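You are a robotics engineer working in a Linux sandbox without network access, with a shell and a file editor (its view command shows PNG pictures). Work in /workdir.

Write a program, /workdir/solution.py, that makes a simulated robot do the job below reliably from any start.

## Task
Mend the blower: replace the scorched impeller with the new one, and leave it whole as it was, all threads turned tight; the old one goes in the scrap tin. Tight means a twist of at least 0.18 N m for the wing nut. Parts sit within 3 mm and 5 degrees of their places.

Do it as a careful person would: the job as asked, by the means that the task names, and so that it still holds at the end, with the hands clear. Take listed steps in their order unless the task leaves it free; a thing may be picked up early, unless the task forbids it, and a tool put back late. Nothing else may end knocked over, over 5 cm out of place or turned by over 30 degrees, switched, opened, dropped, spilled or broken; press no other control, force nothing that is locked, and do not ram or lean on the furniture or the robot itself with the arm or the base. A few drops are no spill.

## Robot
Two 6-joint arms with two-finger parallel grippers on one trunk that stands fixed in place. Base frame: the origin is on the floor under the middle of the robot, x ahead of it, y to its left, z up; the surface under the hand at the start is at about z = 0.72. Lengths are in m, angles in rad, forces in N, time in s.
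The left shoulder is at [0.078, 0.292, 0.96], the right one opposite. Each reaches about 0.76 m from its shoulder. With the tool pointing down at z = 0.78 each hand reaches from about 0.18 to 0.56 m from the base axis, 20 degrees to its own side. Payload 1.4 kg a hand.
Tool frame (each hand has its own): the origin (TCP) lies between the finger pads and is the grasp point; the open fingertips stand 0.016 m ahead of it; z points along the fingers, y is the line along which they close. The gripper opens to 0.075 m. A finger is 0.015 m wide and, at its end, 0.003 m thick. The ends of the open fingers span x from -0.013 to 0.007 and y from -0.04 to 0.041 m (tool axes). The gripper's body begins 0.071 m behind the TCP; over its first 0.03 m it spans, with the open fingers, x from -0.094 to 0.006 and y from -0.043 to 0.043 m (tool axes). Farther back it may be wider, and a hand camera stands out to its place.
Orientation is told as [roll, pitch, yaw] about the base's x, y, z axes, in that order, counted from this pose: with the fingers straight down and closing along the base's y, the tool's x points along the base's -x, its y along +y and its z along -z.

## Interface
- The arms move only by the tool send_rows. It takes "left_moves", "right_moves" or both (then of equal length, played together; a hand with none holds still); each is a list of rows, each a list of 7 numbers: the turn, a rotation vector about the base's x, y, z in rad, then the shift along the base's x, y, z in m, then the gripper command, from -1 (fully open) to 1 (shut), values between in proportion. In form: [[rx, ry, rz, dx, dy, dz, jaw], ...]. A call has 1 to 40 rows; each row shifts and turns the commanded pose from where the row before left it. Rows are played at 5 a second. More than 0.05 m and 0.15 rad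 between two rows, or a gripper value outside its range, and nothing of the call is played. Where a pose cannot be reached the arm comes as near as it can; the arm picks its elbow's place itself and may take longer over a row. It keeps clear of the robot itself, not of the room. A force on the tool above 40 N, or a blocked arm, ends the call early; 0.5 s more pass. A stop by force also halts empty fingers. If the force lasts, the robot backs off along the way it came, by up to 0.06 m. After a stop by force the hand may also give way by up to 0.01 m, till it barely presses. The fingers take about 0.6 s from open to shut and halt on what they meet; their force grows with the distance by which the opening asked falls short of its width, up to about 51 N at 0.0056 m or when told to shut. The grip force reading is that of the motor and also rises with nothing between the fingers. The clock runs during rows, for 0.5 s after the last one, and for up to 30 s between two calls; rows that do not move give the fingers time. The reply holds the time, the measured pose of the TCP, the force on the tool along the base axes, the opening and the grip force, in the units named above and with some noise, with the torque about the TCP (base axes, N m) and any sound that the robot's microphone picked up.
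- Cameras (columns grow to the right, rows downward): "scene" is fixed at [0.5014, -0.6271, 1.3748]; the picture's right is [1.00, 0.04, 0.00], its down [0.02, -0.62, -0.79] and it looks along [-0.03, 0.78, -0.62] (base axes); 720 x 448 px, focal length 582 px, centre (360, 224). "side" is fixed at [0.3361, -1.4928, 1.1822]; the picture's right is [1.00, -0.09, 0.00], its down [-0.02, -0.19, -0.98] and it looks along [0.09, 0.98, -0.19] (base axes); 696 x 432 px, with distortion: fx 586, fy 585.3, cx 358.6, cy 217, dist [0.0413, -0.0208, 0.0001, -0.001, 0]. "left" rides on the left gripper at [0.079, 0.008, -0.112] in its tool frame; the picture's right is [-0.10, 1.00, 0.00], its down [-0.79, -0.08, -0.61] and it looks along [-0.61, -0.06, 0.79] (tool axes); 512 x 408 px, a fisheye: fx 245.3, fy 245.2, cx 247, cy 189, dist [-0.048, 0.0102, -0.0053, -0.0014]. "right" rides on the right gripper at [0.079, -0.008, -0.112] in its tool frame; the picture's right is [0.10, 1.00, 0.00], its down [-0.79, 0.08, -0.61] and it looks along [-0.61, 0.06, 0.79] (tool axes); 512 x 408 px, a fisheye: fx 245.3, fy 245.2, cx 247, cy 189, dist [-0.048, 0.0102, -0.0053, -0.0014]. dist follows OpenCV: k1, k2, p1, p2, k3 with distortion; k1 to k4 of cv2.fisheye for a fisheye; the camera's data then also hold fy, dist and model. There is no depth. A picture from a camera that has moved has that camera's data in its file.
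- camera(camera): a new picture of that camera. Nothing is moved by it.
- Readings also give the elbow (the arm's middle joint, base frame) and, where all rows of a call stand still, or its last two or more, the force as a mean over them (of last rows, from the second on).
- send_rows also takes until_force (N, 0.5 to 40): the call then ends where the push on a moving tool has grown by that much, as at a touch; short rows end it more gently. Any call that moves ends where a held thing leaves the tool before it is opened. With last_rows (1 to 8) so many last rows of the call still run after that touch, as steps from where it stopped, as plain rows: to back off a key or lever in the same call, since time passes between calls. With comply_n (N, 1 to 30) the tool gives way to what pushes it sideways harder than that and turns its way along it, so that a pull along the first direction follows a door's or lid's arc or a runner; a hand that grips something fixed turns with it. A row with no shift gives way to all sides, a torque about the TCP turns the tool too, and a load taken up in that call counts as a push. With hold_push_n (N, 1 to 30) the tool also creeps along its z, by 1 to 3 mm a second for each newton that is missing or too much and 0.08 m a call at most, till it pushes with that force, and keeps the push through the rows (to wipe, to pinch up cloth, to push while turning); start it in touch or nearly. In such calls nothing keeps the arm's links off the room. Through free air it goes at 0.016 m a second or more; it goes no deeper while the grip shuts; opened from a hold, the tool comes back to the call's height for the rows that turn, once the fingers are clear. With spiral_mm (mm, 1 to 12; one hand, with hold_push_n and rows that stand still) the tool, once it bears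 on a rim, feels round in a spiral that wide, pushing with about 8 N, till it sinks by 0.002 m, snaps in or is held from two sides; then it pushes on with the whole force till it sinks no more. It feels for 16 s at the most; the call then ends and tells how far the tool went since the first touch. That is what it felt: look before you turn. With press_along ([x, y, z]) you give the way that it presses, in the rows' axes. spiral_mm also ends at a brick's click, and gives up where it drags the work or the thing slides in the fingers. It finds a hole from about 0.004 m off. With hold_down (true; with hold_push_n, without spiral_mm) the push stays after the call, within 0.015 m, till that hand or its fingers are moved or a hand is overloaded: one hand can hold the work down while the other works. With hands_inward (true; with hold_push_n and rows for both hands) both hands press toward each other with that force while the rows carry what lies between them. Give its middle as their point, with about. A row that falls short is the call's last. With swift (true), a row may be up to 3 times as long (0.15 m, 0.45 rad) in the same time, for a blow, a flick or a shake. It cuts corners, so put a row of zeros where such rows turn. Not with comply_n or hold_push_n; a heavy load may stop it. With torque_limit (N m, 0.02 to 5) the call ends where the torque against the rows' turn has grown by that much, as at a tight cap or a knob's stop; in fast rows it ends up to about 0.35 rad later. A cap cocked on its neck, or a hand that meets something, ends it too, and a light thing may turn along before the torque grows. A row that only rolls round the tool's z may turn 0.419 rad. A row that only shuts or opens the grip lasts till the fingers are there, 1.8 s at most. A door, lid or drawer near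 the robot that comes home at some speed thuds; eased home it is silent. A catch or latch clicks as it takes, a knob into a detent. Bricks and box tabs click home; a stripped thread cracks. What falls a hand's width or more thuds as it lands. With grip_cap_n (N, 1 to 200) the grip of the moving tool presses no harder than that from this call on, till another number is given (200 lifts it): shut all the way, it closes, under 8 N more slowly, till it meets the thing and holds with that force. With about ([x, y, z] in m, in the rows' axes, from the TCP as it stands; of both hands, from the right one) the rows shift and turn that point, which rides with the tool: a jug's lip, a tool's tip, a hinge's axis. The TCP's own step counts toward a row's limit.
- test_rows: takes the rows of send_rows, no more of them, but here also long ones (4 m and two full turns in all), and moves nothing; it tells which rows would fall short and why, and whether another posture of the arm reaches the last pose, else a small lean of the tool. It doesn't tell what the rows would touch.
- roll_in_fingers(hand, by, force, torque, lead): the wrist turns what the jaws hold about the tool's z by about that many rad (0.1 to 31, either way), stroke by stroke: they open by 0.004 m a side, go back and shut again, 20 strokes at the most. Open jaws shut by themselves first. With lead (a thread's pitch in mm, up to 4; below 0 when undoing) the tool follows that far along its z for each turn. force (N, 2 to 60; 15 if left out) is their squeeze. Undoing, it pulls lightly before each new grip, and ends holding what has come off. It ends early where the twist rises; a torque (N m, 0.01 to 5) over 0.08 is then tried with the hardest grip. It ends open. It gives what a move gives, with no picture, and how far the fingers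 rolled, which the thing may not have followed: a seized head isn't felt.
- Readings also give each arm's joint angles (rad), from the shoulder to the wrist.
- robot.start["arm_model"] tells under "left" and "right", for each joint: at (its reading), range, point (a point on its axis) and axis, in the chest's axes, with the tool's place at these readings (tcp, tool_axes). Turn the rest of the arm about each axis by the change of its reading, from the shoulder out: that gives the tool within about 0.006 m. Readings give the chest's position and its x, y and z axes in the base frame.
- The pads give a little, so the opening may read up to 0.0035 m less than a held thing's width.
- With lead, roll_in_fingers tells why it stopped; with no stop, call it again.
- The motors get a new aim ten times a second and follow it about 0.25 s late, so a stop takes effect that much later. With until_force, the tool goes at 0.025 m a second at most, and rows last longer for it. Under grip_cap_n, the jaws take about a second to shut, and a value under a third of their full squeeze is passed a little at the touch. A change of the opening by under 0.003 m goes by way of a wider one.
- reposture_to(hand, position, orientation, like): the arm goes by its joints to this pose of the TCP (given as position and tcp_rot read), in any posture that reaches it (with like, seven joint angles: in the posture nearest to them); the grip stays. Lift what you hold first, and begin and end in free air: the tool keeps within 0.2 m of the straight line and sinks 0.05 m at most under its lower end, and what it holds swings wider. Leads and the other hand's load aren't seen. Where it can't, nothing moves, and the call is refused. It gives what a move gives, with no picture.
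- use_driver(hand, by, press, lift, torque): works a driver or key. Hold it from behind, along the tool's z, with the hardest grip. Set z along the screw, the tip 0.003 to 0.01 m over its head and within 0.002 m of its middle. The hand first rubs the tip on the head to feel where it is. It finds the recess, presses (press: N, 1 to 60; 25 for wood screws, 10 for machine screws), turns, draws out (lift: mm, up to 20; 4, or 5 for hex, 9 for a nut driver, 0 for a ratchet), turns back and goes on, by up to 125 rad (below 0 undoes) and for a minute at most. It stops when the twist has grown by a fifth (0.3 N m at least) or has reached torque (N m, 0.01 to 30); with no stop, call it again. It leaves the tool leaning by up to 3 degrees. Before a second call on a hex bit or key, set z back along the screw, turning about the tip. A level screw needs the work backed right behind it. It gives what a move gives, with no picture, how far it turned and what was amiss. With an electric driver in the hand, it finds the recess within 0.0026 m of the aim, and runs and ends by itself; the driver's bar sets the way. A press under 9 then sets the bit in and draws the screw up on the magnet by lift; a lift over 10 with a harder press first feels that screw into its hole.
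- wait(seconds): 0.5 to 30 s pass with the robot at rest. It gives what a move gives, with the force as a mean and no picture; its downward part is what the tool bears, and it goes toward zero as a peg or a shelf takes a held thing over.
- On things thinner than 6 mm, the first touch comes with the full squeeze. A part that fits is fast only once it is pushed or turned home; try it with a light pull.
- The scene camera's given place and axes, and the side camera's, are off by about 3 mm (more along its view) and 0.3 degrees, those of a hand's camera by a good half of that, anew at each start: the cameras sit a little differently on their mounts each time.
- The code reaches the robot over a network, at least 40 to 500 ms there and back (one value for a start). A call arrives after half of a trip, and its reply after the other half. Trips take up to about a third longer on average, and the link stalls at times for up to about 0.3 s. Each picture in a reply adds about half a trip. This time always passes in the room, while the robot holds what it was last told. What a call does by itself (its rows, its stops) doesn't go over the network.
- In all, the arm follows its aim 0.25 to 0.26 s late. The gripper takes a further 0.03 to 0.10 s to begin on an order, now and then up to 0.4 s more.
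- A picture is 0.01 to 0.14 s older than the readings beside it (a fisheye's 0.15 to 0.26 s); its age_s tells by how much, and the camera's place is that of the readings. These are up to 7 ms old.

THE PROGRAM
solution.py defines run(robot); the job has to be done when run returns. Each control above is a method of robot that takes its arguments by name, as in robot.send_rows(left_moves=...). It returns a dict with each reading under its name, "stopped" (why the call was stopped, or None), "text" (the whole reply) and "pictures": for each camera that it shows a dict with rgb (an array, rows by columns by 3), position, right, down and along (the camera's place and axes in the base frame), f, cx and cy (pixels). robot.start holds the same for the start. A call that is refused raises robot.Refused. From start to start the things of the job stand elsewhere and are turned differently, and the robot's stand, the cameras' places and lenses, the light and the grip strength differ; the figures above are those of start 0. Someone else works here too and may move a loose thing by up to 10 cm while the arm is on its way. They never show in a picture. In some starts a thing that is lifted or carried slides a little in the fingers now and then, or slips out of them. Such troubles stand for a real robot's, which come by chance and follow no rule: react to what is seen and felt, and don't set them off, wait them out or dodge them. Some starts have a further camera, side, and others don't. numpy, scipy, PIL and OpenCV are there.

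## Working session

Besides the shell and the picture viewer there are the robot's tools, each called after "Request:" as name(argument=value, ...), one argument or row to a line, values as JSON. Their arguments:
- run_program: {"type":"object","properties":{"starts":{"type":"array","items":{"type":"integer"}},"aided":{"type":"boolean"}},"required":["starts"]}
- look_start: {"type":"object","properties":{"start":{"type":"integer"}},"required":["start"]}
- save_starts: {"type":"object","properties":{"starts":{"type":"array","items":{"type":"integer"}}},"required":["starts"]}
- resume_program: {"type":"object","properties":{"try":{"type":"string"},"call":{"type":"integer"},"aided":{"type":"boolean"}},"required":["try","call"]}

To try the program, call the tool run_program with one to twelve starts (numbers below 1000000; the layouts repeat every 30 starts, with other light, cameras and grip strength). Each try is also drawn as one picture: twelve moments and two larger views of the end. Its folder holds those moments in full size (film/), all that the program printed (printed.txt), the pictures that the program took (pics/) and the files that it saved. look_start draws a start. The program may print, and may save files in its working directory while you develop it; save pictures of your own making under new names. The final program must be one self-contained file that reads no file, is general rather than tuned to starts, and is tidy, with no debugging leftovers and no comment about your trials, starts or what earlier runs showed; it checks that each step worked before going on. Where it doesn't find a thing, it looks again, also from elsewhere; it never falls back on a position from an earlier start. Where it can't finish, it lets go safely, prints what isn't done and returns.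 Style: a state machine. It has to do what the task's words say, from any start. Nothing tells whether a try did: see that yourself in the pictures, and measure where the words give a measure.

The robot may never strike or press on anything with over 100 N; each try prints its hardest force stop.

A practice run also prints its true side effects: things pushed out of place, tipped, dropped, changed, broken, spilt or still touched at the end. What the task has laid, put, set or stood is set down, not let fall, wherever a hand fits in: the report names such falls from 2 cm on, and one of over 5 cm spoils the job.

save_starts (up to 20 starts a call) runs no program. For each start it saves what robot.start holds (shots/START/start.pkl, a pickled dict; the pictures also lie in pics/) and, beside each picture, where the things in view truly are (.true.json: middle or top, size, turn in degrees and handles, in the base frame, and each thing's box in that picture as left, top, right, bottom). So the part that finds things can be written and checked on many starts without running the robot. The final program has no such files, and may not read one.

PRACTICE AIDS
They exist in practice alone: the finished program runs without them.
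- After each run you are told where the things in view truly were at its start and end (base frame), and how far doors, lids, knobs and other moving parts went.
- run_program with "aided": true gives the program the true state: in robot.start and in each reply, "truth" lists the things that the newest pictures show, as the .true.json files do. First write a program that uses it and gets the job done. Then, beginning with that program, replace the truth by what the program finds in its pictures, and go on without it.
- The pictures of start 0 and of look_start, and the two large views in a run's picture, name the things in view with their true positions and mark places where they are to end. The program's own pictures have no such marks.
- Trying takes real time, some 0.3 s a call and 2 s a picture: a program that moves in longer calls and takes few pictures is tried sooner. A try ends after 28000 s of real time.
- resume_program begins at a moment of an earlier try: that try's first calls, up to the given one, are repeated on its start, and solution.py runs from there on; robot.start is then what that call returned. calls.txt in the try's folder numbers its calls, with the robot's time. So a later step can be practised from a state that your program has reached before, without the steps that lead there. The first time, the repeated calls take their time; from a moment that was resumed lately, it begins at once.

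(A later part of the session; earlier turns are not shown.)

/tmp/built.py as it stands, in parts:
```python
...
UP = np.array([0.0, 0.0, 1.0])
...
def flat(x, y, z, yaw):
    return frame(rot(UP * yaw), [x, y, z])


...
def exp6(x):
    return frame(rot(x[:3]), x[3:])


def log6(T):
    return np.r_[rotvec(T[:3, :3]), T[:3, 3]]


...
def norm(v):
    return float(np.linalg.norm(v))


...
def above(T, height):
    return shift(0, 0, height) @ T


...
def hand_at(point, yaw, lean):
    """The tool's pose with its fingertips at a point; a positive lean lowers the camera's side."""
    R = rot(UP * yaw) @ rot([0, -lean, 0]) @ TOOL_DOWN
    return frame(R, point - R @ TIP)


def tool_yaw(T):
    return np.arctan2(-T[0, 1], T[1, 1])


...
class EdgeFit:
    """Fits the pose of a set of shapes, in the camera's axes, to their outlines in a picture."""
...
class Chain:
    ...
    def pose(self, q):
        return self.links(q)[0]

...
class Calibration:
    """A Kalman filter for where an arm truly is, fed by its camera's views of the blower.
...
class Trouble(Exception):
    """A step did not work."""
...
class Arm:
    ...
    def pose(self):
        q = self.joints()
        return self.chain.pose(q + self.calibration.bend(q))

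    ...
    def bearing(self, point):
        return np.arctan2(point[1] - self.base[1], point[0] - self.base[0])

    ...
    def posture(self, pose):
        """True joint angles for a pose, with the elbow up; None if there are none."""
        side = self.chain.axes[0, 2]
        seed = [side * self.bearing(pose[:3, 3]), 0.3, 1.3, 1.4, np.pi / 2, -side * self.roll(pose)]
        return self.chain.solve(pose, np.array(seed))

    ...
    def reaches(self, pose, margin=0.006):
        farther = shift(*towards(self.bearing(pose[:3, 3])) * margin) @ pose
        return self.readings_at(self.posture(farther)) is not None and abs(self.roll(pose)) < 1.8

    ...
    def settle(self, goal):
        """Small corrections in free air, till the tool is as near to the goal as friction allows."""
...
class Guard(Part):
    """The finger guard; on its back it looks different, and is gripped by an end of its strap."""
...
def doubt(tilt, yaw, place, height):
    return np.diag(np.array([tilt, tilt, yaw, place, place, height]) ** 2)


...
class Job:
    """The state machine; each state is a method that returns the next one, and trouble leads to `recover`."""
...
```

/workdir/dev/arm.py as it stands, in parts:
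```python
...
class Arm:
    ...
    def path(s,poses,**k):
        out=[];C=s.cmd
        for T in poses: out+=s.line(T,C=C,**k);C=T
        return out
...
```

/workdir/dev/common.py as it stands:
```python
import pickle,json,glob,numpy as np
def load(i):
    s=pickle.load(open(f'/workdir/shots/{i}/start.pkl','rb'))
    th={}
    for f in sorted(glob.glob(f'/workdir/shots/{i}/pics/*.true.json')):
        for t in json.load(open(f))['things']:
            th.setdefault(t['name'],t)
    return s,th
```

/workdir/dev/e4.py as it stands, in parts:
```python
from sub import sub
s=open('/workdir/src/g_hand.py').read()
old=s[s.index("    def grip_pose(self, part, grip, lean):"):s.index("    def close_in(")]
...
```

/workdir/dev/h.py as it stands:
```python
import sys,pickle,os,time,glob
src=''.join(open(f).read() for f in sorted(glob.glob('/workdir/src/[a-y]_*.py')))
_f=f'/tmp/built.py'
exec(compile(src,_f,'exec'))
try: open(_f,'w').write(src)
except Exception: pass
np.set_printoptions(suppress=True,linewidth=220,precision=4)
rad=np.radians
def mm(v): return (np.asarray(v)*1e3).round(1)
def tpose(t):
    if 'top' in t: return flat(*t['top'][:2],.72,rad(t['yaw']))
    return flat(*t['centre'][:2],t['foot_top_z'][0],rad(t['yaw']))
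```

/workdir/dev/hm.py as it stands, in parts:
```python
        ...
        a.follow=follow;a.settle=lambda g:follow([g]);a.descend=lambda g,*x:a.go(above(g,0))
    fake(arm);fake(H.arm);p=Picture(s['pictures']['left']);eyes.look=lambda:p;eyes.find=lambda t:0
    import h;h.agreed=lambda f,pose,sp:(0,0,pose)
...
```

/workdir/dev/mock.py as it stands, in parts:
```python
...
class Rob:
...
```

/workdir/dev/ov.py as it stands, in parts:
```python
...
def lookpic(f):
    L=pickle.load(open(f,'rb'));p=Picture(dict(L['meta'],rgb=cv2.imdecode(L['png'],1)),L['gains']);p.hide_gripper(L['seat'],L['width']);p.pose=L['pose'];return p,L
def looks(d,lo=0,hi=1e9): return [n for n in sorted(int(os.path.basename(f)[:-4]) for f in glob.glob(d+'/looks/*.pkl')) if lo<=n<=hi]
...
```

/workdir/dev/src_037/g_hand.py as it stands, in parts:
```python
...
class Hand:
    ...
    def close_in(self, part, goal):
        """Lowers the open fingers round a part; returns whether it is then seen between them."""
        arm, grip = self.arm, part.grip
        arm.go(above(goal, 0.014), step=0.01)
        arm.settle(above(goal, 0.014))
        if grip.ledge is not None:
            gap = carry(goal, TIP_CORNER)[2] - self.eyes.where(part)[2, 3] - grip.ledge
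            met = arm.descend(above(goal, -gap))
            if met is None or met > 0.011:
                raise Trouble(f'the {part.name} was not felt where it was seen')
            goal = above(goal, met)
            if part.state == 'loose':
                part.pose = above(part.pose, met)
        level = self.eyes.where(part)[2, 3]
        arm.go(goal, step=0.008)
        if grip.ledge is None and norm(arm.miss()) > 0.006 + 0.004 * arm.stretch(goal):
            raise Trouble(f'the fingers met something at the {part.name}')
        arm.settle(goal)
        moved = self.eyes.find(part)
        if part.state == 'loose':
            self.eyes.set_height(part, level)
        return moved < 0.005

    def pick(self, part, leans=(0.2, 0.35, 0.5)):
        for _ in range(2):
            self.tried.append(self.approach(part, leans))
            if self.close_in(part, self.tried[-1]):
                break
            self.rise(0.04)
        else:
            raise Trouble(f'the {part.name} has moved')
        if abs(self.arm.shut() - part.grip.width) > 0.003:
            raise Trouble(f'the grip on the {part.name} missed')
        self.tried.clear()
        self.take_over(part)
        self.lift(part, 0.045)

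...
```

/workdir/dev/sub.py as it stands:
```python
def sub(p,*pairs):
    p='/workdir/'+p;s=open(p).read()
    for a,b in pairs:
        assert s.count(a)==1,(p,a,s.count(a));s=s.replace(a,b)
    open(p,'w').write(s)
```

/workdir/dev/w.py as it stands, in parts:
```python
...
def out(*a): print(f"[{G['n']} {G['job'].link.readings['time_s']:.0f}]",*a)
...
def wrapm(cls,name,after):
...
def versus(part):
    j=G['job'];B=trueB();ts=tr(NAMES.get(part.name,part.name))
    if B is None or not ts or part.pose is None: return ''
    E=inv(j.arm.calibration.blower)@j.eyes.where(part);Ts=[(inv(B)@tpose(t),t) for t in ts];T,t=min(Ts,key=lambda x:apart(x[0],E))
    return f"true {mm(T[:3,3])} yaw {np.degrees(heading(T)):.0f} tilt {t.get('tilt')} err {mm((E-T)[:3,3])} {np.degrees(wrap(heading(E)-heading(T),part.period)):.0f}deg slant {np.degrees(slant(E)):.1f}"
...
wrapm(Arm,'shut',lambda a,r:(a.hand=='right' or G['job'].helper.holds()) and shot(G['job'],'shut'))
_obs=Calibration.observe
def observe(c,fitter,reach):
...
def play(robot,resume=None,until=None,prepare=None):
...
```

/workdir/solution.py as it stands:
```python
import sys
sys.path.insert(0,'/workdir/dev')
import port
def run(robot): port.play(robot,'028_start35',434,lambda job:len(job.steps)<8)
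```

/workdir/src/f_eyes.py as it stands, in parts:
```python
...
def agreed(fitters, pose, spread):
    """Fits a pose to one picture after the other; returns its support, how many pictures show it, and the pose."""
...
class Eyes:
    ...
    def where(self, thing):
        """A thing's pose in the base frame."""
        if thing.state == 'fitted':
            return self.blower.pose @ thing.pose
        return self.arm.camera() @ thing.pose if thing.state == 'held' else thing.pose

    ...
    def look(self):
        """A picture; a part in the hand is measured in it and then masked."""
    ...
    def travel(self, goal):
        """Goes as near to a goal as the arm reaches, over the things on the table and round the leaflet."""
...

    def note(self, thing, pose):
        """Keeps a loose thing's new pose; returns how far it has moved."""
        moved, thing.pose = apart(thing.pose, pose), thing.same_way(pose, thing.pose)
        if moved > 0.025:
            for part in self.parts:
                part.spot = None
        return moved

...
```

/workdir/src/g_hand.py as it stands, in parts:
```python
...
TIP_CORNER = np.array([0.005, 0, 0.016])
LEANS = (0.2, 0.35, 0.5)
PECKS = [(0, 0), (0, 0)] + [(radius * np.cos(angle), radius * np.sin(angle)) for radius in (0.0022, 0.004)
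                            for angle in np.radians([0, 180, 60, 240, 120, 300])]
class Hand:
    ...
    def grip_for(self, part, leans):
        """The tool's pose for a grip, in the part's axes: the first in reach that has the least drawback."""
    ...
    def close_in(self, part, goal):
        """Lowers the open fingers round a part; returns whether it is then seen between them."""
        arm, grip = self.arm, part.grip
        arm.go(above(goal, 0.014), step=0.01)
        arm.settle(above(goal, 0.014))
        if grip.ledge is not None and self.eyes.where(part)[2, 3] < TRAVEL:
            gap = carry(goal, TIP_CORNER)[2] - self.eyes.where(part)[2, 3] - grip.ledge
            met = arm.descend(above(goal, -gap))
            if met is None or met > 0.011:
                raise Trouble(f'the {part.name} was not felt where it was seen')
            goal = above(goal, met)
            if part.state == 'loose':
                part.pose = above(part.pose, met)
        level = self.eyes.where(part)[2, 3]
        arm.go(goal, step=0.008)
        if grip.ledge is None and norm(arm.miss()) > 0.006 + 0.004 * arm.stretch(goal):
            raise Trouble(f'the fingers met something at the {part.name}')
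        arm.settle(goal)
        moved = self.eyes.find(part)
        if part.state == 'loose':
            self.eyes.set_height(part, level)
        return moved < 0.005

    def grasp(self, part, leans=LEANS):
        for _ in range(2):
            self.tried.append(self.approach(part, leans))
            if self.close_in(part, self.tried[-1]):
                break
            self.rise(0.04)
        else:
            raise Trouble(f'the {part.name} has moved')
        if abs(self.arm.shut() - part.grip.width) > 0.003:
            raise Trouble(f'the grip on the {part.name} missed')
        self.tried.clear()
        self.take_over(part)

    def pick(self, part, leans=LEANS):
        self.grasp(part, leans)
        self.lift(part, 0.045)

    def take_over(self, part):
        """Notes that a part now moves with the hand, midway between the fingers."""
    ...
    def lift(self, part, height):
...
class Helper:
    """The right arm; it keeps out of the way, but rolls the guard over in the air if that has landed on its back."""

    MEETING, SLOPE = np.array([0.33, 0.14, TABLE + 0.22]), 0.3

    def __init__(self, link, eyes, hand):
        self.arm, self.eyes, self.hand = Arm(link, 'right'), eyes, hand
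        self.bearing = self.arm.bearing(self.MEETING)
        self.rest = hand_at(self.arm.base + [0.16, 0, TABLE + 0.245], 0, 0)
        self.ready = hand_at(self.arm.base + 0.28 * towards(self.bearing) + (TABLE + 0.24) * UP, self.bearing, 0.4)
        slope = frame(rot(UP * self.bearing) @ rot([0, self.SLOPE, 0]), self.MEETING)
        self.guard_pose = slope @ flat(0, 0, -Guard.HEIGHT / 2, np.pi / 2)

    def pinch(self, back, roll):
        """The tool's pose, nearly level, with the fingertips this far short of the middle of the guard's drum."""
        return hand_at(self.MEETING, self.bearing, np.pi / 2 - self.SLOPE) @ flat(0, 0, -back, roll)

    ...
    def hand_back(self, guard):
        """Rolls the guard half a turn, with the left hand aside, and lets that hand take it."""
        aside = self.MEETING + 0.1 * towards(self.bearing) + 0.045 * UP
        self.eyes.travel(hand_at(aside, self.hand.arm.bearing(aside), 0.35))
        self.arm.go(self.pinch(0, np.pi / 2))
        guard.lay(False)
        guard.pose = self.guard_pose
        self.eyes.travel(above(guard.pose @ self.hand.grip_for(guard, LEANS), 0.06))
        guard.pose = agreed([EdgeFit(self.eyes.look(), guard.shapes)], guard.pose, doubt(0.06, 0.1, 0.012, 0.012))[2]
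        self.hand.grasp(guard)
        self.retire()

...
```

View /tmp/o.png

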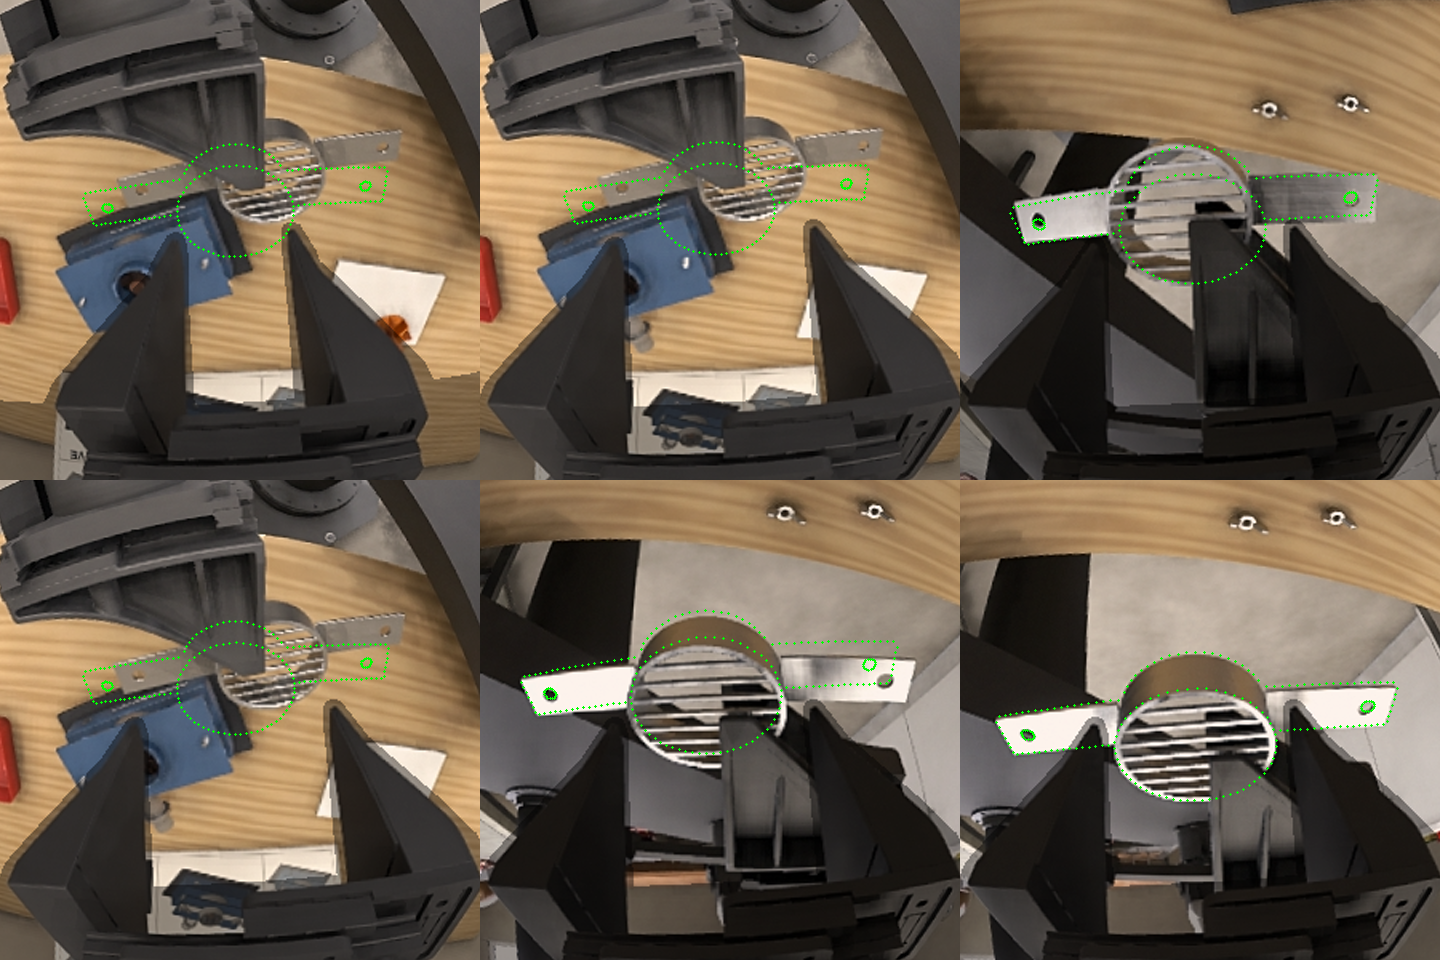

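```bash
cd /workdir/dev; cat > a_.py <<'E'
from ov import *
d='../runs/040_start35';g=Guard();P={n:lookpic(f'{d}/looks/{n}.pkl') for n in looks(d,472,524)}
T0=P[476][1]['parts'][1][2];Tt=P[521][1]['parts'][1][2];print(mm(log6(inv(T0)@Tt)))
rng=np.random.default_rng(0)
for n,(p,L) in P.items():
    f=EdgeFit(p,g.shapes);r=[];t0=time.time()
    for k in range(5):
        T=T0 if k==0 else Tt@exp6(rng.normal(size=6)*[.05,.05,.07,.018,.008,.008])
        fit=f.fit(inv(p.pose)@T,doubt(.07,.1,.02,.012),45,.15);r.append(f"{fit.good/fit.seen:.2f}:{norm((p.pose@fit.pose-Tt)[:3,3])*1e3:.0f}")
    print(n,round(tool_yaw(L['tool']),1),round(L['tool'][2,3]-Tt[2,3],3),r,round((time.time()-t0)/5,1))
E
python a_.py
```

```text
[ 69.5 127.5  52.7  17.1   2.8 -10.5]
476 1.0 0.09 ['0.55:9', '0.50:9', '0.51:9', '0.55:9', '0.50:9'] 0.2
479 1.0 0.09 ['0.56:9', '0.57:9', '0.56:9', '0.57:9', '0.57:9'] 0.2
481 1.0 0.095 ['0.00:20', '0.28:43', '0.00:17', '0.00:10', '0.26:55'] 0.0
487 1.0 0.089 ['0.53:6', '0.55:6', '0.55:6', '0.54:6', '0.53:6'] 0.2
490 1.0 0.089 ['0.54:6', '0.53:6', '0.53:6', '0.54:6', '0.54:6'] 0.2
492 1.0 0.096 ['0.00:20', '0.00:26', '0.30:38', '0.00:24', '0.00:9'] 0.0
498 1.0 0.088 ['0.55:6', '0.55:5', '0.54:6', '0.36:15', '0.54:6'] 0.2
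501 1.0 0.088 ['0.54:4', '0.53:5', '0.52:5', '0.54:4', '0.52:5'] 0.2
503 -2.0 0.079 ['0.54:3', '0.56:3', '0.56:3', '0.58:3', '0.57:3'] 0.2
505 -2.1 0.038 ['0.46:4', '0.29:29', '0.63:2', '0.63:2', '0.47:10'] 0.2
511 1.0 0.089 ['0.56:3', '0.53:2', '0.56:3', '0.54:2', '0.57:3'] 0.2
514 -2.0 0.065 ['0.58:1', '0.60:1', '0.60:1', '0.60:1', '0.60:1'] 0.2
516 -2.1 0.032 ['0.53:2', '0.53:2', '0.54:2', '0.25:49', '0.54:2'] 0.2
518 -2.0 0.039 ['0.55:1', '0.55:0', '0.55:0', '0.55:0', '0.55:0'] 0.2
521 -2.0 0.019 ['0.45:3', '0.43:2', '0.50:1', '0.42:15', '0.51:1'] 0.2
```

```bash
cd /workdir/dev; python - <<'E'
from sub import sub
sub('src/g_hand.py',
("        if grip.ledge is not None and self.eyes.where(part)[2, 3] < TRAVEL:\n","        if grip.ledge is not None:\n"),
("LEANS = (0.2, 0.35, 0.5)\n",""),
("    def grasp(self, part, leans=LEANS):\n","    def pick(self, part, leans=(0.2, 0.35, 0.5)):\n"),
('''            raise Trouble(f'the {part.name} has moved')
        if abs(''','''            raise Trouble(f'the {part.name} has moved')
        self.close_on(part)
        self.lift(part, 0.045)

    def close_on(self, part):
        if abs('''),
('''
    def pick(self, part, leans=LEANS):
        self.grasp(part, leans)
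        self.lift(part, 0.045)
''',''),
('''        self.eyes.travel(hand_at(aside, self.hand.arm.bearing(aside), 0.35))
''','''        self.eyes.travel(hand_at(aside, left.bearing(aside), 0.35))
'''),
("        aside = self.MEETING + 0.1 *","        left, aside = self.hand.arm, self.MEETING + 0.1 *"),
('''        guard.pose = self.guard_pose
        self.eyes.travel(above(guard.pose @ self.hand.grip_for(guard, LEANS), 0.06))
        guard.pose = agreed([EdgeFit(self.eyes.look(), guard.shapes)], guard.pose, doubt(0.06, 0.1, 0.012, 0.012))[2]
        self.hand.grasp(guard)
''','''        guard.pose, views = self.guard_pose, 0
        for side, height in ((-1, 0.06), (1, 0.06), (1, 0.035)):
            grip = hand_at((guard.grip.height + 0.002) * UP, side * guard.grip.turn, 0.2)
            self.eyes.travel(above(guard.pose @ grip, height))
            views += self.eyes.see_aloft(guard)
        if views < 2:
            raise Trouble(f'the {guard.name} was not seen in the right hand')
        left.go(guard.grip.opening, above(guard.pose @ grip, 0.025), guard.pose @ grip, step=0.008)
        left.settle(guard.pose @ grip)
        self.hand.close_on(guard)
'''))
sub('src/f_eyes.py',
('''    def note(self, thing, pose):''','''    def see_aloft(self, part):
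        """Measures a part that the other hand holds out; returns whether it was seen."""
        picture = self.look()
        fit = EdgeFit(picture, part.shapes).fit(inv(picture.pose) @ part.pose, doubt(0.07, 0.1, 0.02, 0.012), 45, 0.15)
        if fit.good > 0.44 * fit.seen:
            part.pose = picture.pose @ fit.pose
        return int(fit.good > 0.44 * fit.seen)

    def note(self, thing, pose):'''))
sub('dev/w.py',("_obs=Calibration.observe","wrapm(Eyes,'see_aloft',lambda e,r,t:out('   aloft',r,versus(t)))\n_obs=Calibration.observe"))
E
sed -i 's/eyes.find=lambda t:0$/eyes.see_aloft=lambda t:1/' hm.py; python hm.py 2>&1 | grep -E "jump|Trouble:"
cat > pr.py <<'E'
# pr.py run ck 'until': dev stub that ports a checkpoint; run may be 'auto' (found by the start's joint readings)
import sys
open('/workdir/solution.py','w').write(f"""import sys,os
sys.path.insert(0,'/workdir/dev')
import port
CK={sys.argv[1]}
def run(robot):
    run,ck=CK[int(os.getcwd().split('start')[-1].split('/')[0])]
    port.play(robot,run,ck,lambda job:{sys.argv[2]})
""")
E
python pr.py "{35:('028_start35',434),36:('028_start36',309),41:('028_start41',505),30:('028_start30',420),37:('028_start37',311),39:('028_start39',327)}" 'len(job.steps)<8'
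```

```text
h.Trouble: a pose is out of the left arm's reach
h.Trouble: a pose is out of the left arm's reach
h.Trouble: the place for the finger guard is out of reach
h.Trouble: a pose is out of the left arm's reach
h.Trouble: a pose is out of the left arm's reach
h.Trouble: a pose is out of the left arm's reach
```

Request:
resume_program(
  try="028_start36",
  call=309,
  aided=true,
)

```text
start 36: the program ran to its end; ended at 614 s after 68 calls; force stops 0; side effects: none; picture: runs/041_start36/film.png
truly, at the start (base frame, m): blower body middle [0.541, 0.115, 0.762], turned -110.0 degrees; blue fan cover middle [0.523, 0.122, 0.799], turned -110.0 degrees; finger guard middle [0.523, 0.122, 0.804], turned -110.0 degrees; impeller middle [0.621, 0.383, 0.747], turned 91.0 degrees; wing nut middle [0.547, 0.189, 0.805], turned -110.0 degrees; wing nut middle [0.499, 0.054, 0.805], turned -110.0 degrees; scorched impeller middle [0.523, 0.122, 0.787], turned -110.0 degrees; scrap tin top [0.612, -0.165, 0.724], turned -106.0 degrees; spares board middle [0.58, 0.341, 0.724], turned -87.0 degrees; scrap tin middle [0.612, -0.165, 0.737], turned -106.0 degrees; sauce board middle [0.505, -0.24, 0.614], turned -90.0 degrees; rub tin middle [0.59, -0.24, 0.629], turned -90.0 degrees
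truly, at the end (base frame, m): blower body middle [0.541, 0.115, 0.762], turned -110.0 degrees; blue fan cover middle [0.523, 0.122, 0.799], turned -109.0 degrees; finger guard middle [0.375, 0.257, 0.73], turned -97.0 degrees; impeller middle [0.621, 0.383, 0.747], turned 91.0 degrees; wing nut middle [0.468, 0.317, 0.729], turned 177.0 degrees; wing nut middle [0.348, 0.13, 0.729], turned -30.0 degrees; scorched impeller middle [0.523, 0.122, 0.787], turned -110.0 degrees; scrap tin top [0.612, -0.165, 0.724], turned -106.0 degrees; spares board middle [0.58, 0.341, 0.724], turned -87.0 degrees
truly, parts that move: smoker lid turns from 0 (shut) to 102 (open) degrees: -0 at the start, -0 to -0 on the way, -0 at the end
```

```bash
cd /workdir/runs; cut -c1-170 $(ls -d 04*_start36 | tail -1)/out.txt
```

```text
[309 489] RECOVER finger guard on the table 8
[311 491] LOOK_AGAIN finger guard on the table 8
[323 510]    landing False 189 6
[323 510]    landing True 758 6
[323 510]    seek finger guard True true [-155.2   98.9    0. ] yaw -115 tilt 180 err [-0.2  1.6  1.5] -0deg slant 0.0
[323 510] TAKE finger guard on the table 8
[326 527]    find finger guard loose 22.6 true [-206.5   67.4    0. ] yaw -113 tilt 180 err [30.4 24.1  1.9] -2deg slant 0.1
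[328 529]    find finger guard loose 43.3 true [-210.9   64.8    0. ] yaw -113 tilt 180 err [-2.5  4.7  1.5] -1deg slant 0.0
[330 533]    find finger guard loose 1.6 true [-210.9   64.8    0. ] yaw -113 tilt 180 err [-3.2  3.2  1.9] -0deg slant 0.0
[332 534]    find finger guard loose 2.2 true [-210.9   64.8    0. ] yaw -113 tilt 180 err [-1.1  2.6  2.2] -0deg slant 0.1
[335 538]    find finger guard loose 0.2 true [-210.9   64.8    0. ] yaw -113 tilt 180 err [-1.   2.5  2.7] -0deg slant 0.1
[336 540]    grip 0.0217 45.7 miss [-1.3 -0.4 -0.1] tipB [-186.8  129.2   13.1]
[338 542]    held finger guard grip pt [-65.3   0.7  27.8] ytilt -0.1 true [-209.7   67.3   38. ] yaw -113 tilt 179 err [-1.3  1.4  6. ] -0deg slant 0.8
[338 542] DELIVER finger guard on the table 8
[340 546]    held finger guard grip pt [-65.5   2.7  28.3] ytilt -0.1 true [-51.7 191.9 194. ] yaw -102 tilt 163 err [ 2.  -0.3 12.6] -3deg slant 16.8
[342 547]    held finger guard grip pt [-65.6   2.7  28.5] ytilt -0.1 true [-50.5 191.3 196. ] yaw -99 tilt 163 err [-0.2  0.2 12.4] -3deg slant 16.8
[346 560]    right grip 0.02 45.3 [2.5 0.2 1.1] [-0.7, -1.6, 0.1] [0.3, 1.5, -1.8]
[351 564] TURN_OVER finger guard on the table 8
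[355 575]    aloft 1 true [-55.  194.9 174. ] yaw 80 tilt 22 err [-4.7  0.7 24.8] -1deg slant 23.1
[357 581]    aloft 1 true [-55.  194.9 174. ] yaw 80 tilt 22 err [-1.7 -1.5 23.8] -1deg slant 22.4
[359 583]    aloft 1 true [-55.  194.9 173. ] yaw 80 tilt 22 err [-1.2 -1.7 24.8] -1deg slant 22.9
[361 587]    grip 0.0574 41.5 miss [-0.1  0.2 -0.9] tipB [-53.6 193.9 202.9]
[368 602]    held finger guard grip pt [ 1.5  0.6 17.7] ytilt -0.4 true [ 78.8 184.1  35. ] yaw -168 tilt 1 err [ 2.4 -0.1  2.7] -0deg slant 0.4
[373 610]    met 1.5 miss [-2.3  0.5  7.5] F [-2.3, -0.5, 9.2]
[376 614] CHECK finger guard on the table 8
[377 614]    find finger guard loose 0.3 true [ 77.2 185.6   0. ] yaw -167 tilt 0 err [ 2.7 -0.6  3. ] -1deg slant 0.4
[377 614] STEP_DONE finger guard on the table 8
Done: the finger guard is on the table.
[377 614] TAKE fan cover on the table 7
[377 614] END cpu 18
```

```bash
cd /workdir/dev; python hm.py 2>&1 | head -16 | cut -c1-150; cat > a_.py <<'E'
from h import *
from common import load
import mock
s,th=load(0);job=Job(mock.Rob(s));L,H=job.arm,job.helper
for side in (-1,1):
  for lean in (.2,.35,.5):
    print(side,lean,[(h,L.posture(above(H.guard_pose@hand_at(.0065*UP,side*np.pi/2,lean),h)).round(2).tolist()) for h in (0,.06)])
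E
python a_.py
```

```text
Traceback (most recent call last):
  File "/workdir/dev/hm.py", line 27, in <module>
    H.receive(g);n=len(path);H.hand_back(g)
                             ~~~~~~~~~~~^^^
  File "/tmp/built.py", line 1747, in hand_back
    self.eyes.travel(above(guard.pose @ grip, height))
    ~~~~~~~~~~~~~~~~^^^^^^^^^^^^^^^^^^^^^^^^^^^^^^^^^^
  File "/tmp/built.py", line 1256, in travel
    self.arm.travel(goal, height)
    ~~~~~~~~~~~~~~~^^^^^^^^^^^^^^
  File "/tmp/built.py", line 893, in travel
    self.go(*way, goal)
    ~~~~~~~^^^^^^^^^^^^
  File "/tmp/built.py", line 885, in go
    self.follow(steps + [here], learn, **options)
    ~~~~~~~~~~~^^^^^^^^^^^^^^^^^^^^^^^^^^^^^^^^^^
-1 0.2 [(0, [0.34, 0.2, 1.74, 1.23, 1.47, 1.36]), (0.06, [0.34, 0.2, 1.5, 1.46, 1.47, 1.36])]
-1 0.35 [(0, [0.42, 0.17, 1.74, 1.22, 1.62, 1.44]), (0.06, [0.42, 0.18, 1.5, 1.46, 1.62, 1.44])]
-1 0.5 [(0, [0.51, 0.16, 1.74, 1.23, 1.77, 1.53]), (0.06, [0.51, 0.17, 1.49, 1.47, 1.77, 1.53])]
1 0.2 [(0, [0.39, 0.2, 1.71, 1.31, 1.08, -1.75]), (0.06, [0.39, 0.21, 1.47, 1.55, 1.08, -1.75])]
1 0.35 [(0, [0.31, 0.26, 1.69, 1.38, 0.94, -1.87]), (0.06, [0.31, 0.25, 1.46, 1.61, 0.94, -1.87])]
1 0.5 [(0, [0.23, 0.33, 1.66, 1.47, 0.82, -2.01]), (0.06, [0.23, 0.31, 1.44, 1.7, 0.82, -2.01])]
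```

```bash
cd /workdir/dev; python - <<'E'
from sub import sub
sub('src/g_hand.py',("side * guard.grip.turn, 0.2)","side * guard.grip.turn, 0.1)"),("((-1, 0.06), (1, 0.06), (1, 0.035))","((-1, 0.055), (1, 0.05), (1, 0.035))"),("TABLE + 0.22]), 0.3","TABLE + 0.21]), 0.3"))
E
python hm.py 2>&1 | grep -E "jump|Trouble:"; cat > a_.py <<'E'
from h import *
from common import load
import mock
s,th=load(0);job=Job(mock.Rob(s));L,H=job.arm,job.helper
rng=np.random.default_rng(0);bad=np.zeros(4)
for k in range(300):
    P=H.guard_pose@exp6(rng.normal(size=6)*[.06,.06,.06,.015,.006,.008]);L.calibration.state[:6]=rng.normal(size=6)*.025
    for i,(side,h) in enumerate(((-1,.055),(1,.05),(1,.035),(1,0))):
        g=above(P@hand_at(.0065*UP,side*np.pi/2,.1),h);bad[i]+=not L.reaches(g,0)
print(bad/300)
E
python a_.py
```

```text
h.Trouble: the place for the finger guard is out of reach
0 0.2 192 jump 0.18 [ 0.   -0.33  2.02 -0.84  1.41 -1.53] [1.19 0.38 2.62 1.35 1.73 1.53] gap 20.6 low 0.868 roll -1.6
0 0.5 191 jump 0.18 [ 0.   -0.33  2.02 -0.84  1.41 -1.53] [1.19 0.38 2.62 1.35 1.73 1.53] gap 20.6 low 0.868 roll -1.6
3.141592653589793 0.2 192 jump 0.18 [ 0.   -0.33  2.02 -0.84  1.41 -1.53] [1.19 0.38 2.62 1.35 1.73 1.53] gap 20.6 low 0.868 roll -1.6
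3.141592653589793 0.5 192 jump 0.18 [ 0.   -0.33  2.02 -0.84  1.41 -1.53] [1.19 0.38 2.62 1.35 1.73 1.53] gap 20.6 low 0.868 roll -1.6
3.141592653589793 -0.1 193 jump 0.18 [ 0.   -0.33  2.02 -0.84  1.41 -1.53] [1.19 0.38 2.62 1.35 1.73 1.53] gap 20.6 low 0.868 roll -1.6
[0.0833 0.1933 0.0667 0.0033]
```

```bash
cd /workdir/dev; python - <<'E'
from sub import sub
sub('src/g_hand.py',("MEETING, SLOPE = np.array([0.33, 0.14, TABLE + 0.21]), 0.3","MEETING, SLOPE, BANK = np.array([0.33, 0.14, TABLE + 0.215]), 0.3, -0.22"),
("@ rot([0, self.SLOPE, 0]), self.MEETING)","@ rot([0, self.SLOPE, 0]) @ rot([self.BANK, 0, 0]), self.MEETING)"),
("@ flat(0, 0, -back, roll)","@ flat(0, 0, -back, roll + self.BANK)"))
E
python hm.py 2>&1 | grep -E "jump|Trouble:"; python a_.py; cat >> a_.py <<'E'
for r in (-1,1): print((inv(H.guard_pose)@H.pinch(0,r*np.pi/2)).round(3))
E
python a_.py | tail -8
```

```text
0 0.2 192 jump 0.18 [ 0.   -0.33  2.02 -0.87  1.42 -1.75] [1.2  0.39 2.64 1.35 1.74 1.31] gap 19.0 low 0.872 roll -1.53
0 0.5 193 jump 0.18 [ 0.   -0.33  2.02 -0.87  1.42 -1.75] [1.2  0.39 2.64 1.35 1.74 1.31] gap 19.0 low 0.872 roll -1.53
0 -0.1 193 jump 0.18 [ 0.   -0.33  2.02 -0.87  1.42 -1.75] [1.2  0.39 2.64 1.35 1.74 1.31] gap 19.0 low 0.872 roll -1.53
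3.141592653589793 0.2 192 jump 0.18 [ 0.   -0.33  2.02 -0.87  1.42 -1.75] [1.2  0.39 2.64 1.35 1.74 1.31] gap 19.0 low 0.872 roll -1.53
3.141592653589793 0.5 194 jump 0.18 [ 0.   -0.33  2.02 -0.87  1.42 -1.75] [1.2  0.39 2.64 1.35 1.74 1.31] gap 19.0 low 0.872 roll -1.53
3.141592653589793 -0.1 193 jump 0.18 [ 0.   -0.33  2.02 -0.87  1.42 -1.75] [1.2  0.39 2.64 1.35 1.74 1.31] gap 19.0 low 0.872 roll -1.53
[0. 0. 0. 0.]
[[-1.     0.     0.    -0.   ]
 [-0.     0.    -1.     0.016]
 [-0.    -1.    -0.     0.012]
 [ 0.     0.     0.     1.   ]]
[[ 1.     0.    -0.    -0.   ]
 [ 0.    -0.    -1.     0.016]
 [-0.     1.    -0.     0.012]
 [ 0.     0.     0.     1.   ]]
```

Request:
resume_program(
  try="028_start37",
  call=311,
  aided=true,
)

```text
start 37: the program ran to its end; ended at 574 s after 43 calls; force stops 0; side effects: none; picture: runs/042_start37/film.png
truly, at the start (base frame, m): blower body middle [0.393, 0.066, 0.762], turned -22.0 degrees; blue fan cover middle [0.386, 0.048, 0.799], turned -22.0 degrees; finger guard middle [0.386, 0.048, 0.804], turned -22.0 degrees; impeller middle [0.363, 0.322, 0.745], turned 41.0 degrees; wing nut middle [0.319, 0.075, 0.805], turned -22.0 degrees; wing nut middle [0.453, 0.021, 0.805], turned -22.0 degrees; scorched impeller middle [0.386, 0.048, 0.787], turned -22.0 degrees; scrap tin top [0.656, -0.027, 0.724], turned -54.0 degrees; spares board middle [0.259, 0.339, 0.724], turned -37.0 degrees; leaflet middle [0.645, 0.328, 0.853], turned -35.0 degrees; take-away box right side middle [0.241, 0.101, 0.611], turned to 0.0 degrees (shut 90.0, open 0.0); take-away box right back ear middle [0.322, 0.02, 0.611], turned to 0.0 degrees (shut 90.0, open 0.0); take-away box right front ear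 middle [0.159, 0.183, 0.611], turned to -0.0 degrees (shut 90.0, open 0.0); take-away box right lid wing middle [0.41, -0.054, 0.611], turned to 0.0 degrees (shut 90.0, open 0.0); scrap tin middle [0.656, -0.027, 0.737], turned -54.0 degrees
truly, at the end (base frame, m): blower body middle [0.393, 0.066, 0.762], turned -22.0 degrees; blue fan cover middle [0.386, 0.048, 0.799], turned -22.0 degrees; finger guard middle [0.32, 0.566, 0.73], turned 137.0 degrees; impeller middle [0.365, 0.322, 0.745], turned 41.0 degrees; wing nut middle [0.456, 0.199, 0.729], turned -9.0 degrees; wing nut middle [0.383, 0.23, 0.729], turned -17.0 degrees; scorched impeller middle [0.386, 0.048, 0.787], turned -22.0 degrees; scrap tin top [0.656, -0.027, 0.724], turned -54.0 degrees; spares board middle [0.259, 0.339, 0.724], turned -37.0 degrees; leaflet middle [0.645, 0.328, 0.853], turned -35.0 degrees
truly, parts that move: take-away box right side turns from 90 (shut) to 0 (open) degrees: 0 at the start, 0 to 0 on the way, 0 at the end; take-away box right back ear turns from 90 (shut) to 0 (open) degrees: 0 at the start, 0 to 0 on the way, 0 at the end; take-away box right front ear turns from 90 (shut) to 0 (open) degrees: -0 at the start, -0 to -0 on the way, -0 at the end; take-away box right lid wing turns from 90 (shut) to 0 (open) degrees: 0 at the start, 0 to 0 on the way, 0 at the end
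```

Request:
resume_program(
  try="028_start39",
  call=327,
  aided=true,
)

```text
start 39: the program ran to its end; ended at 592 s after 41 calls; force stops 0; side effects: none; picture: runs/043_start39/film.png
truly, at the start (base frame, m): blower body middle [0.48, 0.17, 0.762], turned -22.0 degrees; blue fan cover middle [0.473, 0.152, 0.799], turned -22.0 degrees; finger guard middle [0.473, 0.152, 0.804], turned -22.0 degrees; impeller middle [0.319, 0.316, 0.747], turned 164.0 degrees; wing nut middle [0.406, 0.179, 0.805], turned -22.0 degrees; wing nut middle [0.54, 0.125, 0.805], turned -22.0 degrees; scorched impeller middle [0.473, 0.152, 0.787], turned -22.0 degrees; scrap tin top [0.703, -0.003, 0.724], turned -48.0 degrees; spares board middle [0.307, 0.356, 0.724], turned -57.0 degrees; leaflet middle [0.736, 0.297, 0.853], turned -44.0 degrees
truly, at the end (base frame, m): blower body middle [0.48, 0.17, 0.762], turned -22.0 degrees; blue fan cover middle [0.473, 0.152, 0.799], turned -22.0 degrees; finger guard middle [0.404, 0.457, 0.73], turned -64.0 degrees; impeller middle [0.319, 0.316, 0.747], turned 164.0 degrees; wing nut middle [0.444, -0.021, 0.729], turned -21.0 degrees; wing nut middle [0.375, 0.021, 0.729], turned -53.0 degrees; scorched impeller middle [0.473, 0.152, 0.787], turned -22.0 degrees; scrap tin top [0.703, -0.003, 0.724], turned -48.0 degrees; spares board middle [0.307, 0.356, 0.724], turned -57.0 degrees; leaflet middle [0.736, 0.297, 0.853], turned -44.0 degrees; take-away box right side middle [0.276, 0.137, 0.611], turned to 0.0 degrees (shut 90.0, open 0.0)
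truly, parts that move: take-away box right side turns from 90 (shut) to 0 (open) degrees: 0 at the start, 0 to 0 on the way, 0 at the end
```

Request:
resume_program(
  try="028_start30",
  call=420,
  aided=true,
)

```text
start 30: the program ran to its end; ended at 772 s after 40 calls; force stops 0; side effects: none; picture: runs/044_start30/film.png
truly, at the start (base frame, m): blower body middle [0.477, 0.083, 0.762], turned -47.0 degrees; blue fan cover middle [0.464, 0.07, 0.799], turned -47.0 degrees; finger guard middle [0.464, 0.07, 0.804], turned -47.0 degrees; impeller middle [0.323, 0.318, 0.747], turned -131.0 degrees; wing nut middle [0.414, 0.122, 0.805], turned -47.0 degrees; wing nut middle [0.513, 0.017, 0.805], turned -47.0 degrees; scorched impeller middle [0.464, 0.07, 0.787], turned -47.0 degrees; scrap tin top [0.69, -0.074, 0.724], turned -48.0 degrees; spares board middle [0.328, 0.264, 0.724], turned -59.0 degrees; leaflet middle [0.643, 0.324, 0.853], turned -52.0 degrees; scrap tin middle [0.69, -0.074, 0.737], turned -48.0 degrees
truly, at the end (base frame, m): blower body middle [0.477, 0.082, 0.762], turned -47.0 degrees; blue fan cover middle [0.463, 0.069, 0.799], turned -47.0 degrees; finger guard middle [0.341, 0.435, 0.73], turned -18.0 degrees; impeller middle [0.323, 0.318, 0.747], turned -131.0 degrees; wing nut middle [0.349, -0.045, 0.729], turned -45.0 degrees; wing nut middle [0.447, 0.282, 0.729], turned 63.0 degrees; scorched impeller middle [0.464, 0.069, 0.787], turned -47.0 degrees; scrap tin top [0.69, -0.074, 0.724], turned -48.0 degrees; spares board middle [0.328, 0.263, 0.724], turned -59.0 degrees; leaflet middle [0.643, 0.324, 0.853], turned -52.0 degrees
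```

```bash
cd /workdir/runs; for s in 37 39 30; do d=$(ls -d 04*_start$s | tail -1); echo == $d; cut -c1-150 $d/out.txt | head -40; done
```

```text
== 042_start37
[311 502] RECOVER finger guard on the table 8
[313 505] LOOK_AGAIN finger guard on the table 8
[325 524]    landing False 426 6
[325 524]    landing True 344 6
[325 524]    seek finger guard False true [ 154.  -223.6   -4. ] yaw -69 tilt 20 err [ 5.2 -4.4 20.7] -0deg slant 16.1
[325 524] TAKE finger guard on the table 8
[328 541]    find finger guard loose 2.9 true [ 154.  -223.6   -4. ] yaw -69 tilt 20 err [ 5.6 -1.6 21.3] 0deg slant 16.4
[330 543]    find finger guard loose 0.4 true [ 154.  -223.6   -4. ] yaw -69 tilt 20 err [ 5.5 -1.2 20.6] -0deg slant 16.2
[337 552]    met -1.0 miss [-0.3  0.5  8. ] F [-1.8, -0.2, 11.2]
[340 554]    find finger guard loose 0.3 true [ 153.4 -224.9   -4. ] yaw -70 tilt 20 err [ 6.1 -0.2 20.8] 1deg slant 16.5
[341 556]    grip 0.0577 44.7 miss [ 0.  -0.9  1.1] tipB [ 159.8 -223.    21.1]
[343 558]    held finger guard grip pt [ 1.   0.1 16.3] ytilt 0.2 true [ 154.9 -223.2   39. ] yaw -69 tilt 19 err [ 4.7 -1.6 20.8] -0deg slant 16.5
[343 558] DELIVER finger guard on the table 8
[346 564]    held finger guard grip pt [ 1.5  0.3 17.5] ytilt 0.2 true [ 256.  -457.4   36. ] yaw -23 tilt 4 err [13.8  1.7  1.8] 1deg slant 0.4
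[350 570]    met 1.2 miss [-0.2 -0.3  4.2] F [-1.8, -2.5, 2.1]
[353 574] CHECK finger guard on the table 8
[354 574]    find finger guard loose 0.8 true [ 255.2 -455.6    0. ] yaw -21 tilt 0 err [15.3  1.7  0.1] 0deg slant 0.3
[354 574] STEP_DONE finger guard on the table 8
Done: the finger guard is on the table.
[354 574] TAKE fan cover on the table 7
[354 574] END cpu 14
== 043_start39
[327 518] RECOVER finger guard on the table 8
[329 520] LOOK_AGAIN finger guard on the table 8
[341 541]    landing False 549 6
[341 541]    landing True 377 6
[341 541]    seek finger guard False true [ 22.4 -23.3  69. ] yaw -180 tilt 11 err [ 0.1  0.2 15.7] -0deg slant 10.8
[341 541] TAKE finger guard on the table 8
[344 559]    find finger guard loose 3.9 true [ 22.4 -23.3  69. ] yaw -180 tilt 11 err [-0.8  4.  15.3] -0deg slant 11.4
[346 561]    find finger guard loose 0.5 true [ 22.4 -23.3  69. ] yaw -180 tilt 11 err [-0.7  4.4 15.1] -0deg slant 11.4
[351 569]    met 0.1 miss [0.1 0.4 9.1] F [-0.1, 1.4, 7.5]
[354 571]    find finger guard loose 0.5 true [ 22.4 -23.3  69. ] yaw -180 tilt 11 err [-0.3  4.1 16.2] -0deg slant 11.4
[355 573]    grip 0.0577 44.7 miss [ 0.3  0.  -0.2] tipB [ 22.1 -19.6  88.3]
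[357 575]    held finger guard grip pt [ 1.6  0.  14.5] ytilt 0.2 true [ 24.2 -22.6 110. ] yaw -180 tilt 11 err [-1.5  2.9 16.7] -0deg slant 11.2
[357 575] DELIVER finger guard on the table 8
[359 580]    held finger guard grip pt [ 1.6  0.1 14.3] ytilt 0.1 true [ 178.  -253.8   34. ] yaw 138 tilt 1 err [ 4.7 -1.   2.1] -0deg slant 0.2
[364 588]    met 2.3 miss [-0.5  1.1  8.3] F [-0.4, 0.0, 6.0]
[367 592] CHECK finger guard on the table 8
[368 592]    find finger guard loose 0.9 true [ 178.2 -256.9    0. ] yaw 138 tilt 0 err [ 3.9 -1.7  2. ] 0deg slant 0.5
[368 592] STEP_DONE finger guard on the table 8
Done: the finger guard is on the table.
[368 592] TAKE fan cover on the table 7
[368 592] END cpu 19
== 044_start30
[420 692] RECOVER finger guard on the table 8
[422 695] LOOK_AGAIN finger guard on the table 8
[434 718]    landing False 370 6
[434 718]    landing True 237 6
[434 718]    seek finger guard False true [151.8 -71.8  -1. ] yaw -176 tilt 5 err [3.7 2.4 7.4] -0deg slant 5.5
[434 718] TAKE finger guard on the table 8
[437 736]    find finger guard loose 2.3 true [151.8 -71.8  -1. ] yaw -176 tilt 5 err [2.8 4.5 7.2] -0deg slant 5.6
[439 739]    find finger guard loose 0.5 true [151.8 -71.8  -1. ] yaw -176 tilt 5 err [3.3 4.5 7.1] -0deg slant 5.5
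[444 747]    met -0.9 miss [ 0.7 -0.6  8.1] F [-2.3, 1.2, 7.2]
[447 750]    find finger guard loose 0.4 true [151.8 -71.8  -1. ] yaw -176 tilt 5 err [2.9 4.6 7.7] -0deg slant 5.4
[448 752]    grip 0.0576 42.9 miss [ 1.1 -0.   1.1] tipB [153.8 -68.4  10.7]
[450 755]    held finger guard grip pt [ 2.   0.  15.9] ytilt -0.3 true [150.4 -71.9  43. ] yaw -176 tilt 5 err [3.3 3.2 7.5] 0deg slant 5.3
[450 755] DELIVER finger guard on the table 8
[452 760]    held finger guard grip pt [ 2.3  0.1 15.7] ytilt -0.2 true [ 351.5 -158.2   37. ] yaw -152 tilt 1 err [4.  5.2 1.4] 0deg slant 0.2
[456 767]    met 1.2 miss [-0.5 -0.3  4.2] F [-0.3, -0.1, 6.4]
[459 772] CHECK finger guard on the table 8
[460 772]    find finger guard loose 2.3 true [ 350.9 -160.4    0. ] yaw -151 tilt 0 err [5.1 4.7 0.2] 0deg slant 0.6
[460 772] STEP_DONE finger guard on the table 8
Done: the finger guard is on the table.
[460 772] TAKE fan cover on the table 7
[460 772] END cpu 18
```

```bash
cd /workdir; ls; ls dev src; wc -l src/*; cat solution.py | head -60
```

```text
dev
pics
runs
shots
solution.py
src
start0
dev:
__pycache__
a1.py
a2.py
a3.py
a_.py
an1.py
an2.py
arm.py
audit.py
ba.py
build.py
cal.py
col1.py
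common.py
drift.py
drift2.py
drops.py
e2.py
e3.py
e4.py
ends.py
fall.py
final_030.py
final_037.py
fing.py
forces.py
fr1.py
fr2.py
geo1.py
geo2.py
geo3.py
geo4.py
gf.py
gt.py
h.py
hm.py
kin.py
kp.py
lay.py
leaf.py
lg.sh
lib.py
lint.py
map1.py
mock.py
mont.py
moves.py
nuts.py
ov.py
pics.py
plot.py
port.py
pr.py
reach1.py
reach2.py
rep1.py
res.py
s1.py
s2.py
s3.py
s4.py
s5.py
seg.sh
sends.py
sh1.py
src_033
src_037
src_v1
sub.py
t1.py
t10.py
t11.py
t12.py
t13.py
t14.py
t15.py
t16.py
t17.py
t18.py
t19.py
t2.py
t20.py
t21.py
t3.py
t4.py
t5.py
t6.py
t7.py
t8.py
t9.py
top.py
top2.py
tr.sh
tw.py
vis.py
w.py
z.py

src:
0_head.txt
a_geom.py
b_vision.py
c_arm.py
d_things.py
e_table.py
f_eyes.py
g_hand.py
h_job.py
     6 src/0_head.txt
   114 src/a_geom.py
   392 src/b_vision.py
   423 src/c_arm.py
   122 src/d_things.py
    99 src/e_table.py
   298 src/f_eyes.py
   524 src/g_hand.py
   161 src/h_job.py
  2139 total
import sys,os
sys.path.insert(0,'/workdir/dev')
import port
CK={35:('028_start35',434),36:('028_start36',309),41:('028_start41',505),30:('028_start30',420),37:('028_start37',311),39:('028_start39',327)}
def run(robot):
    run,ck=CK[int(os.getcwd().split('start')[-1].split('/')[0])]
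    port.play(robot,run,ck,lambda job:len(job.steps)<8)
```

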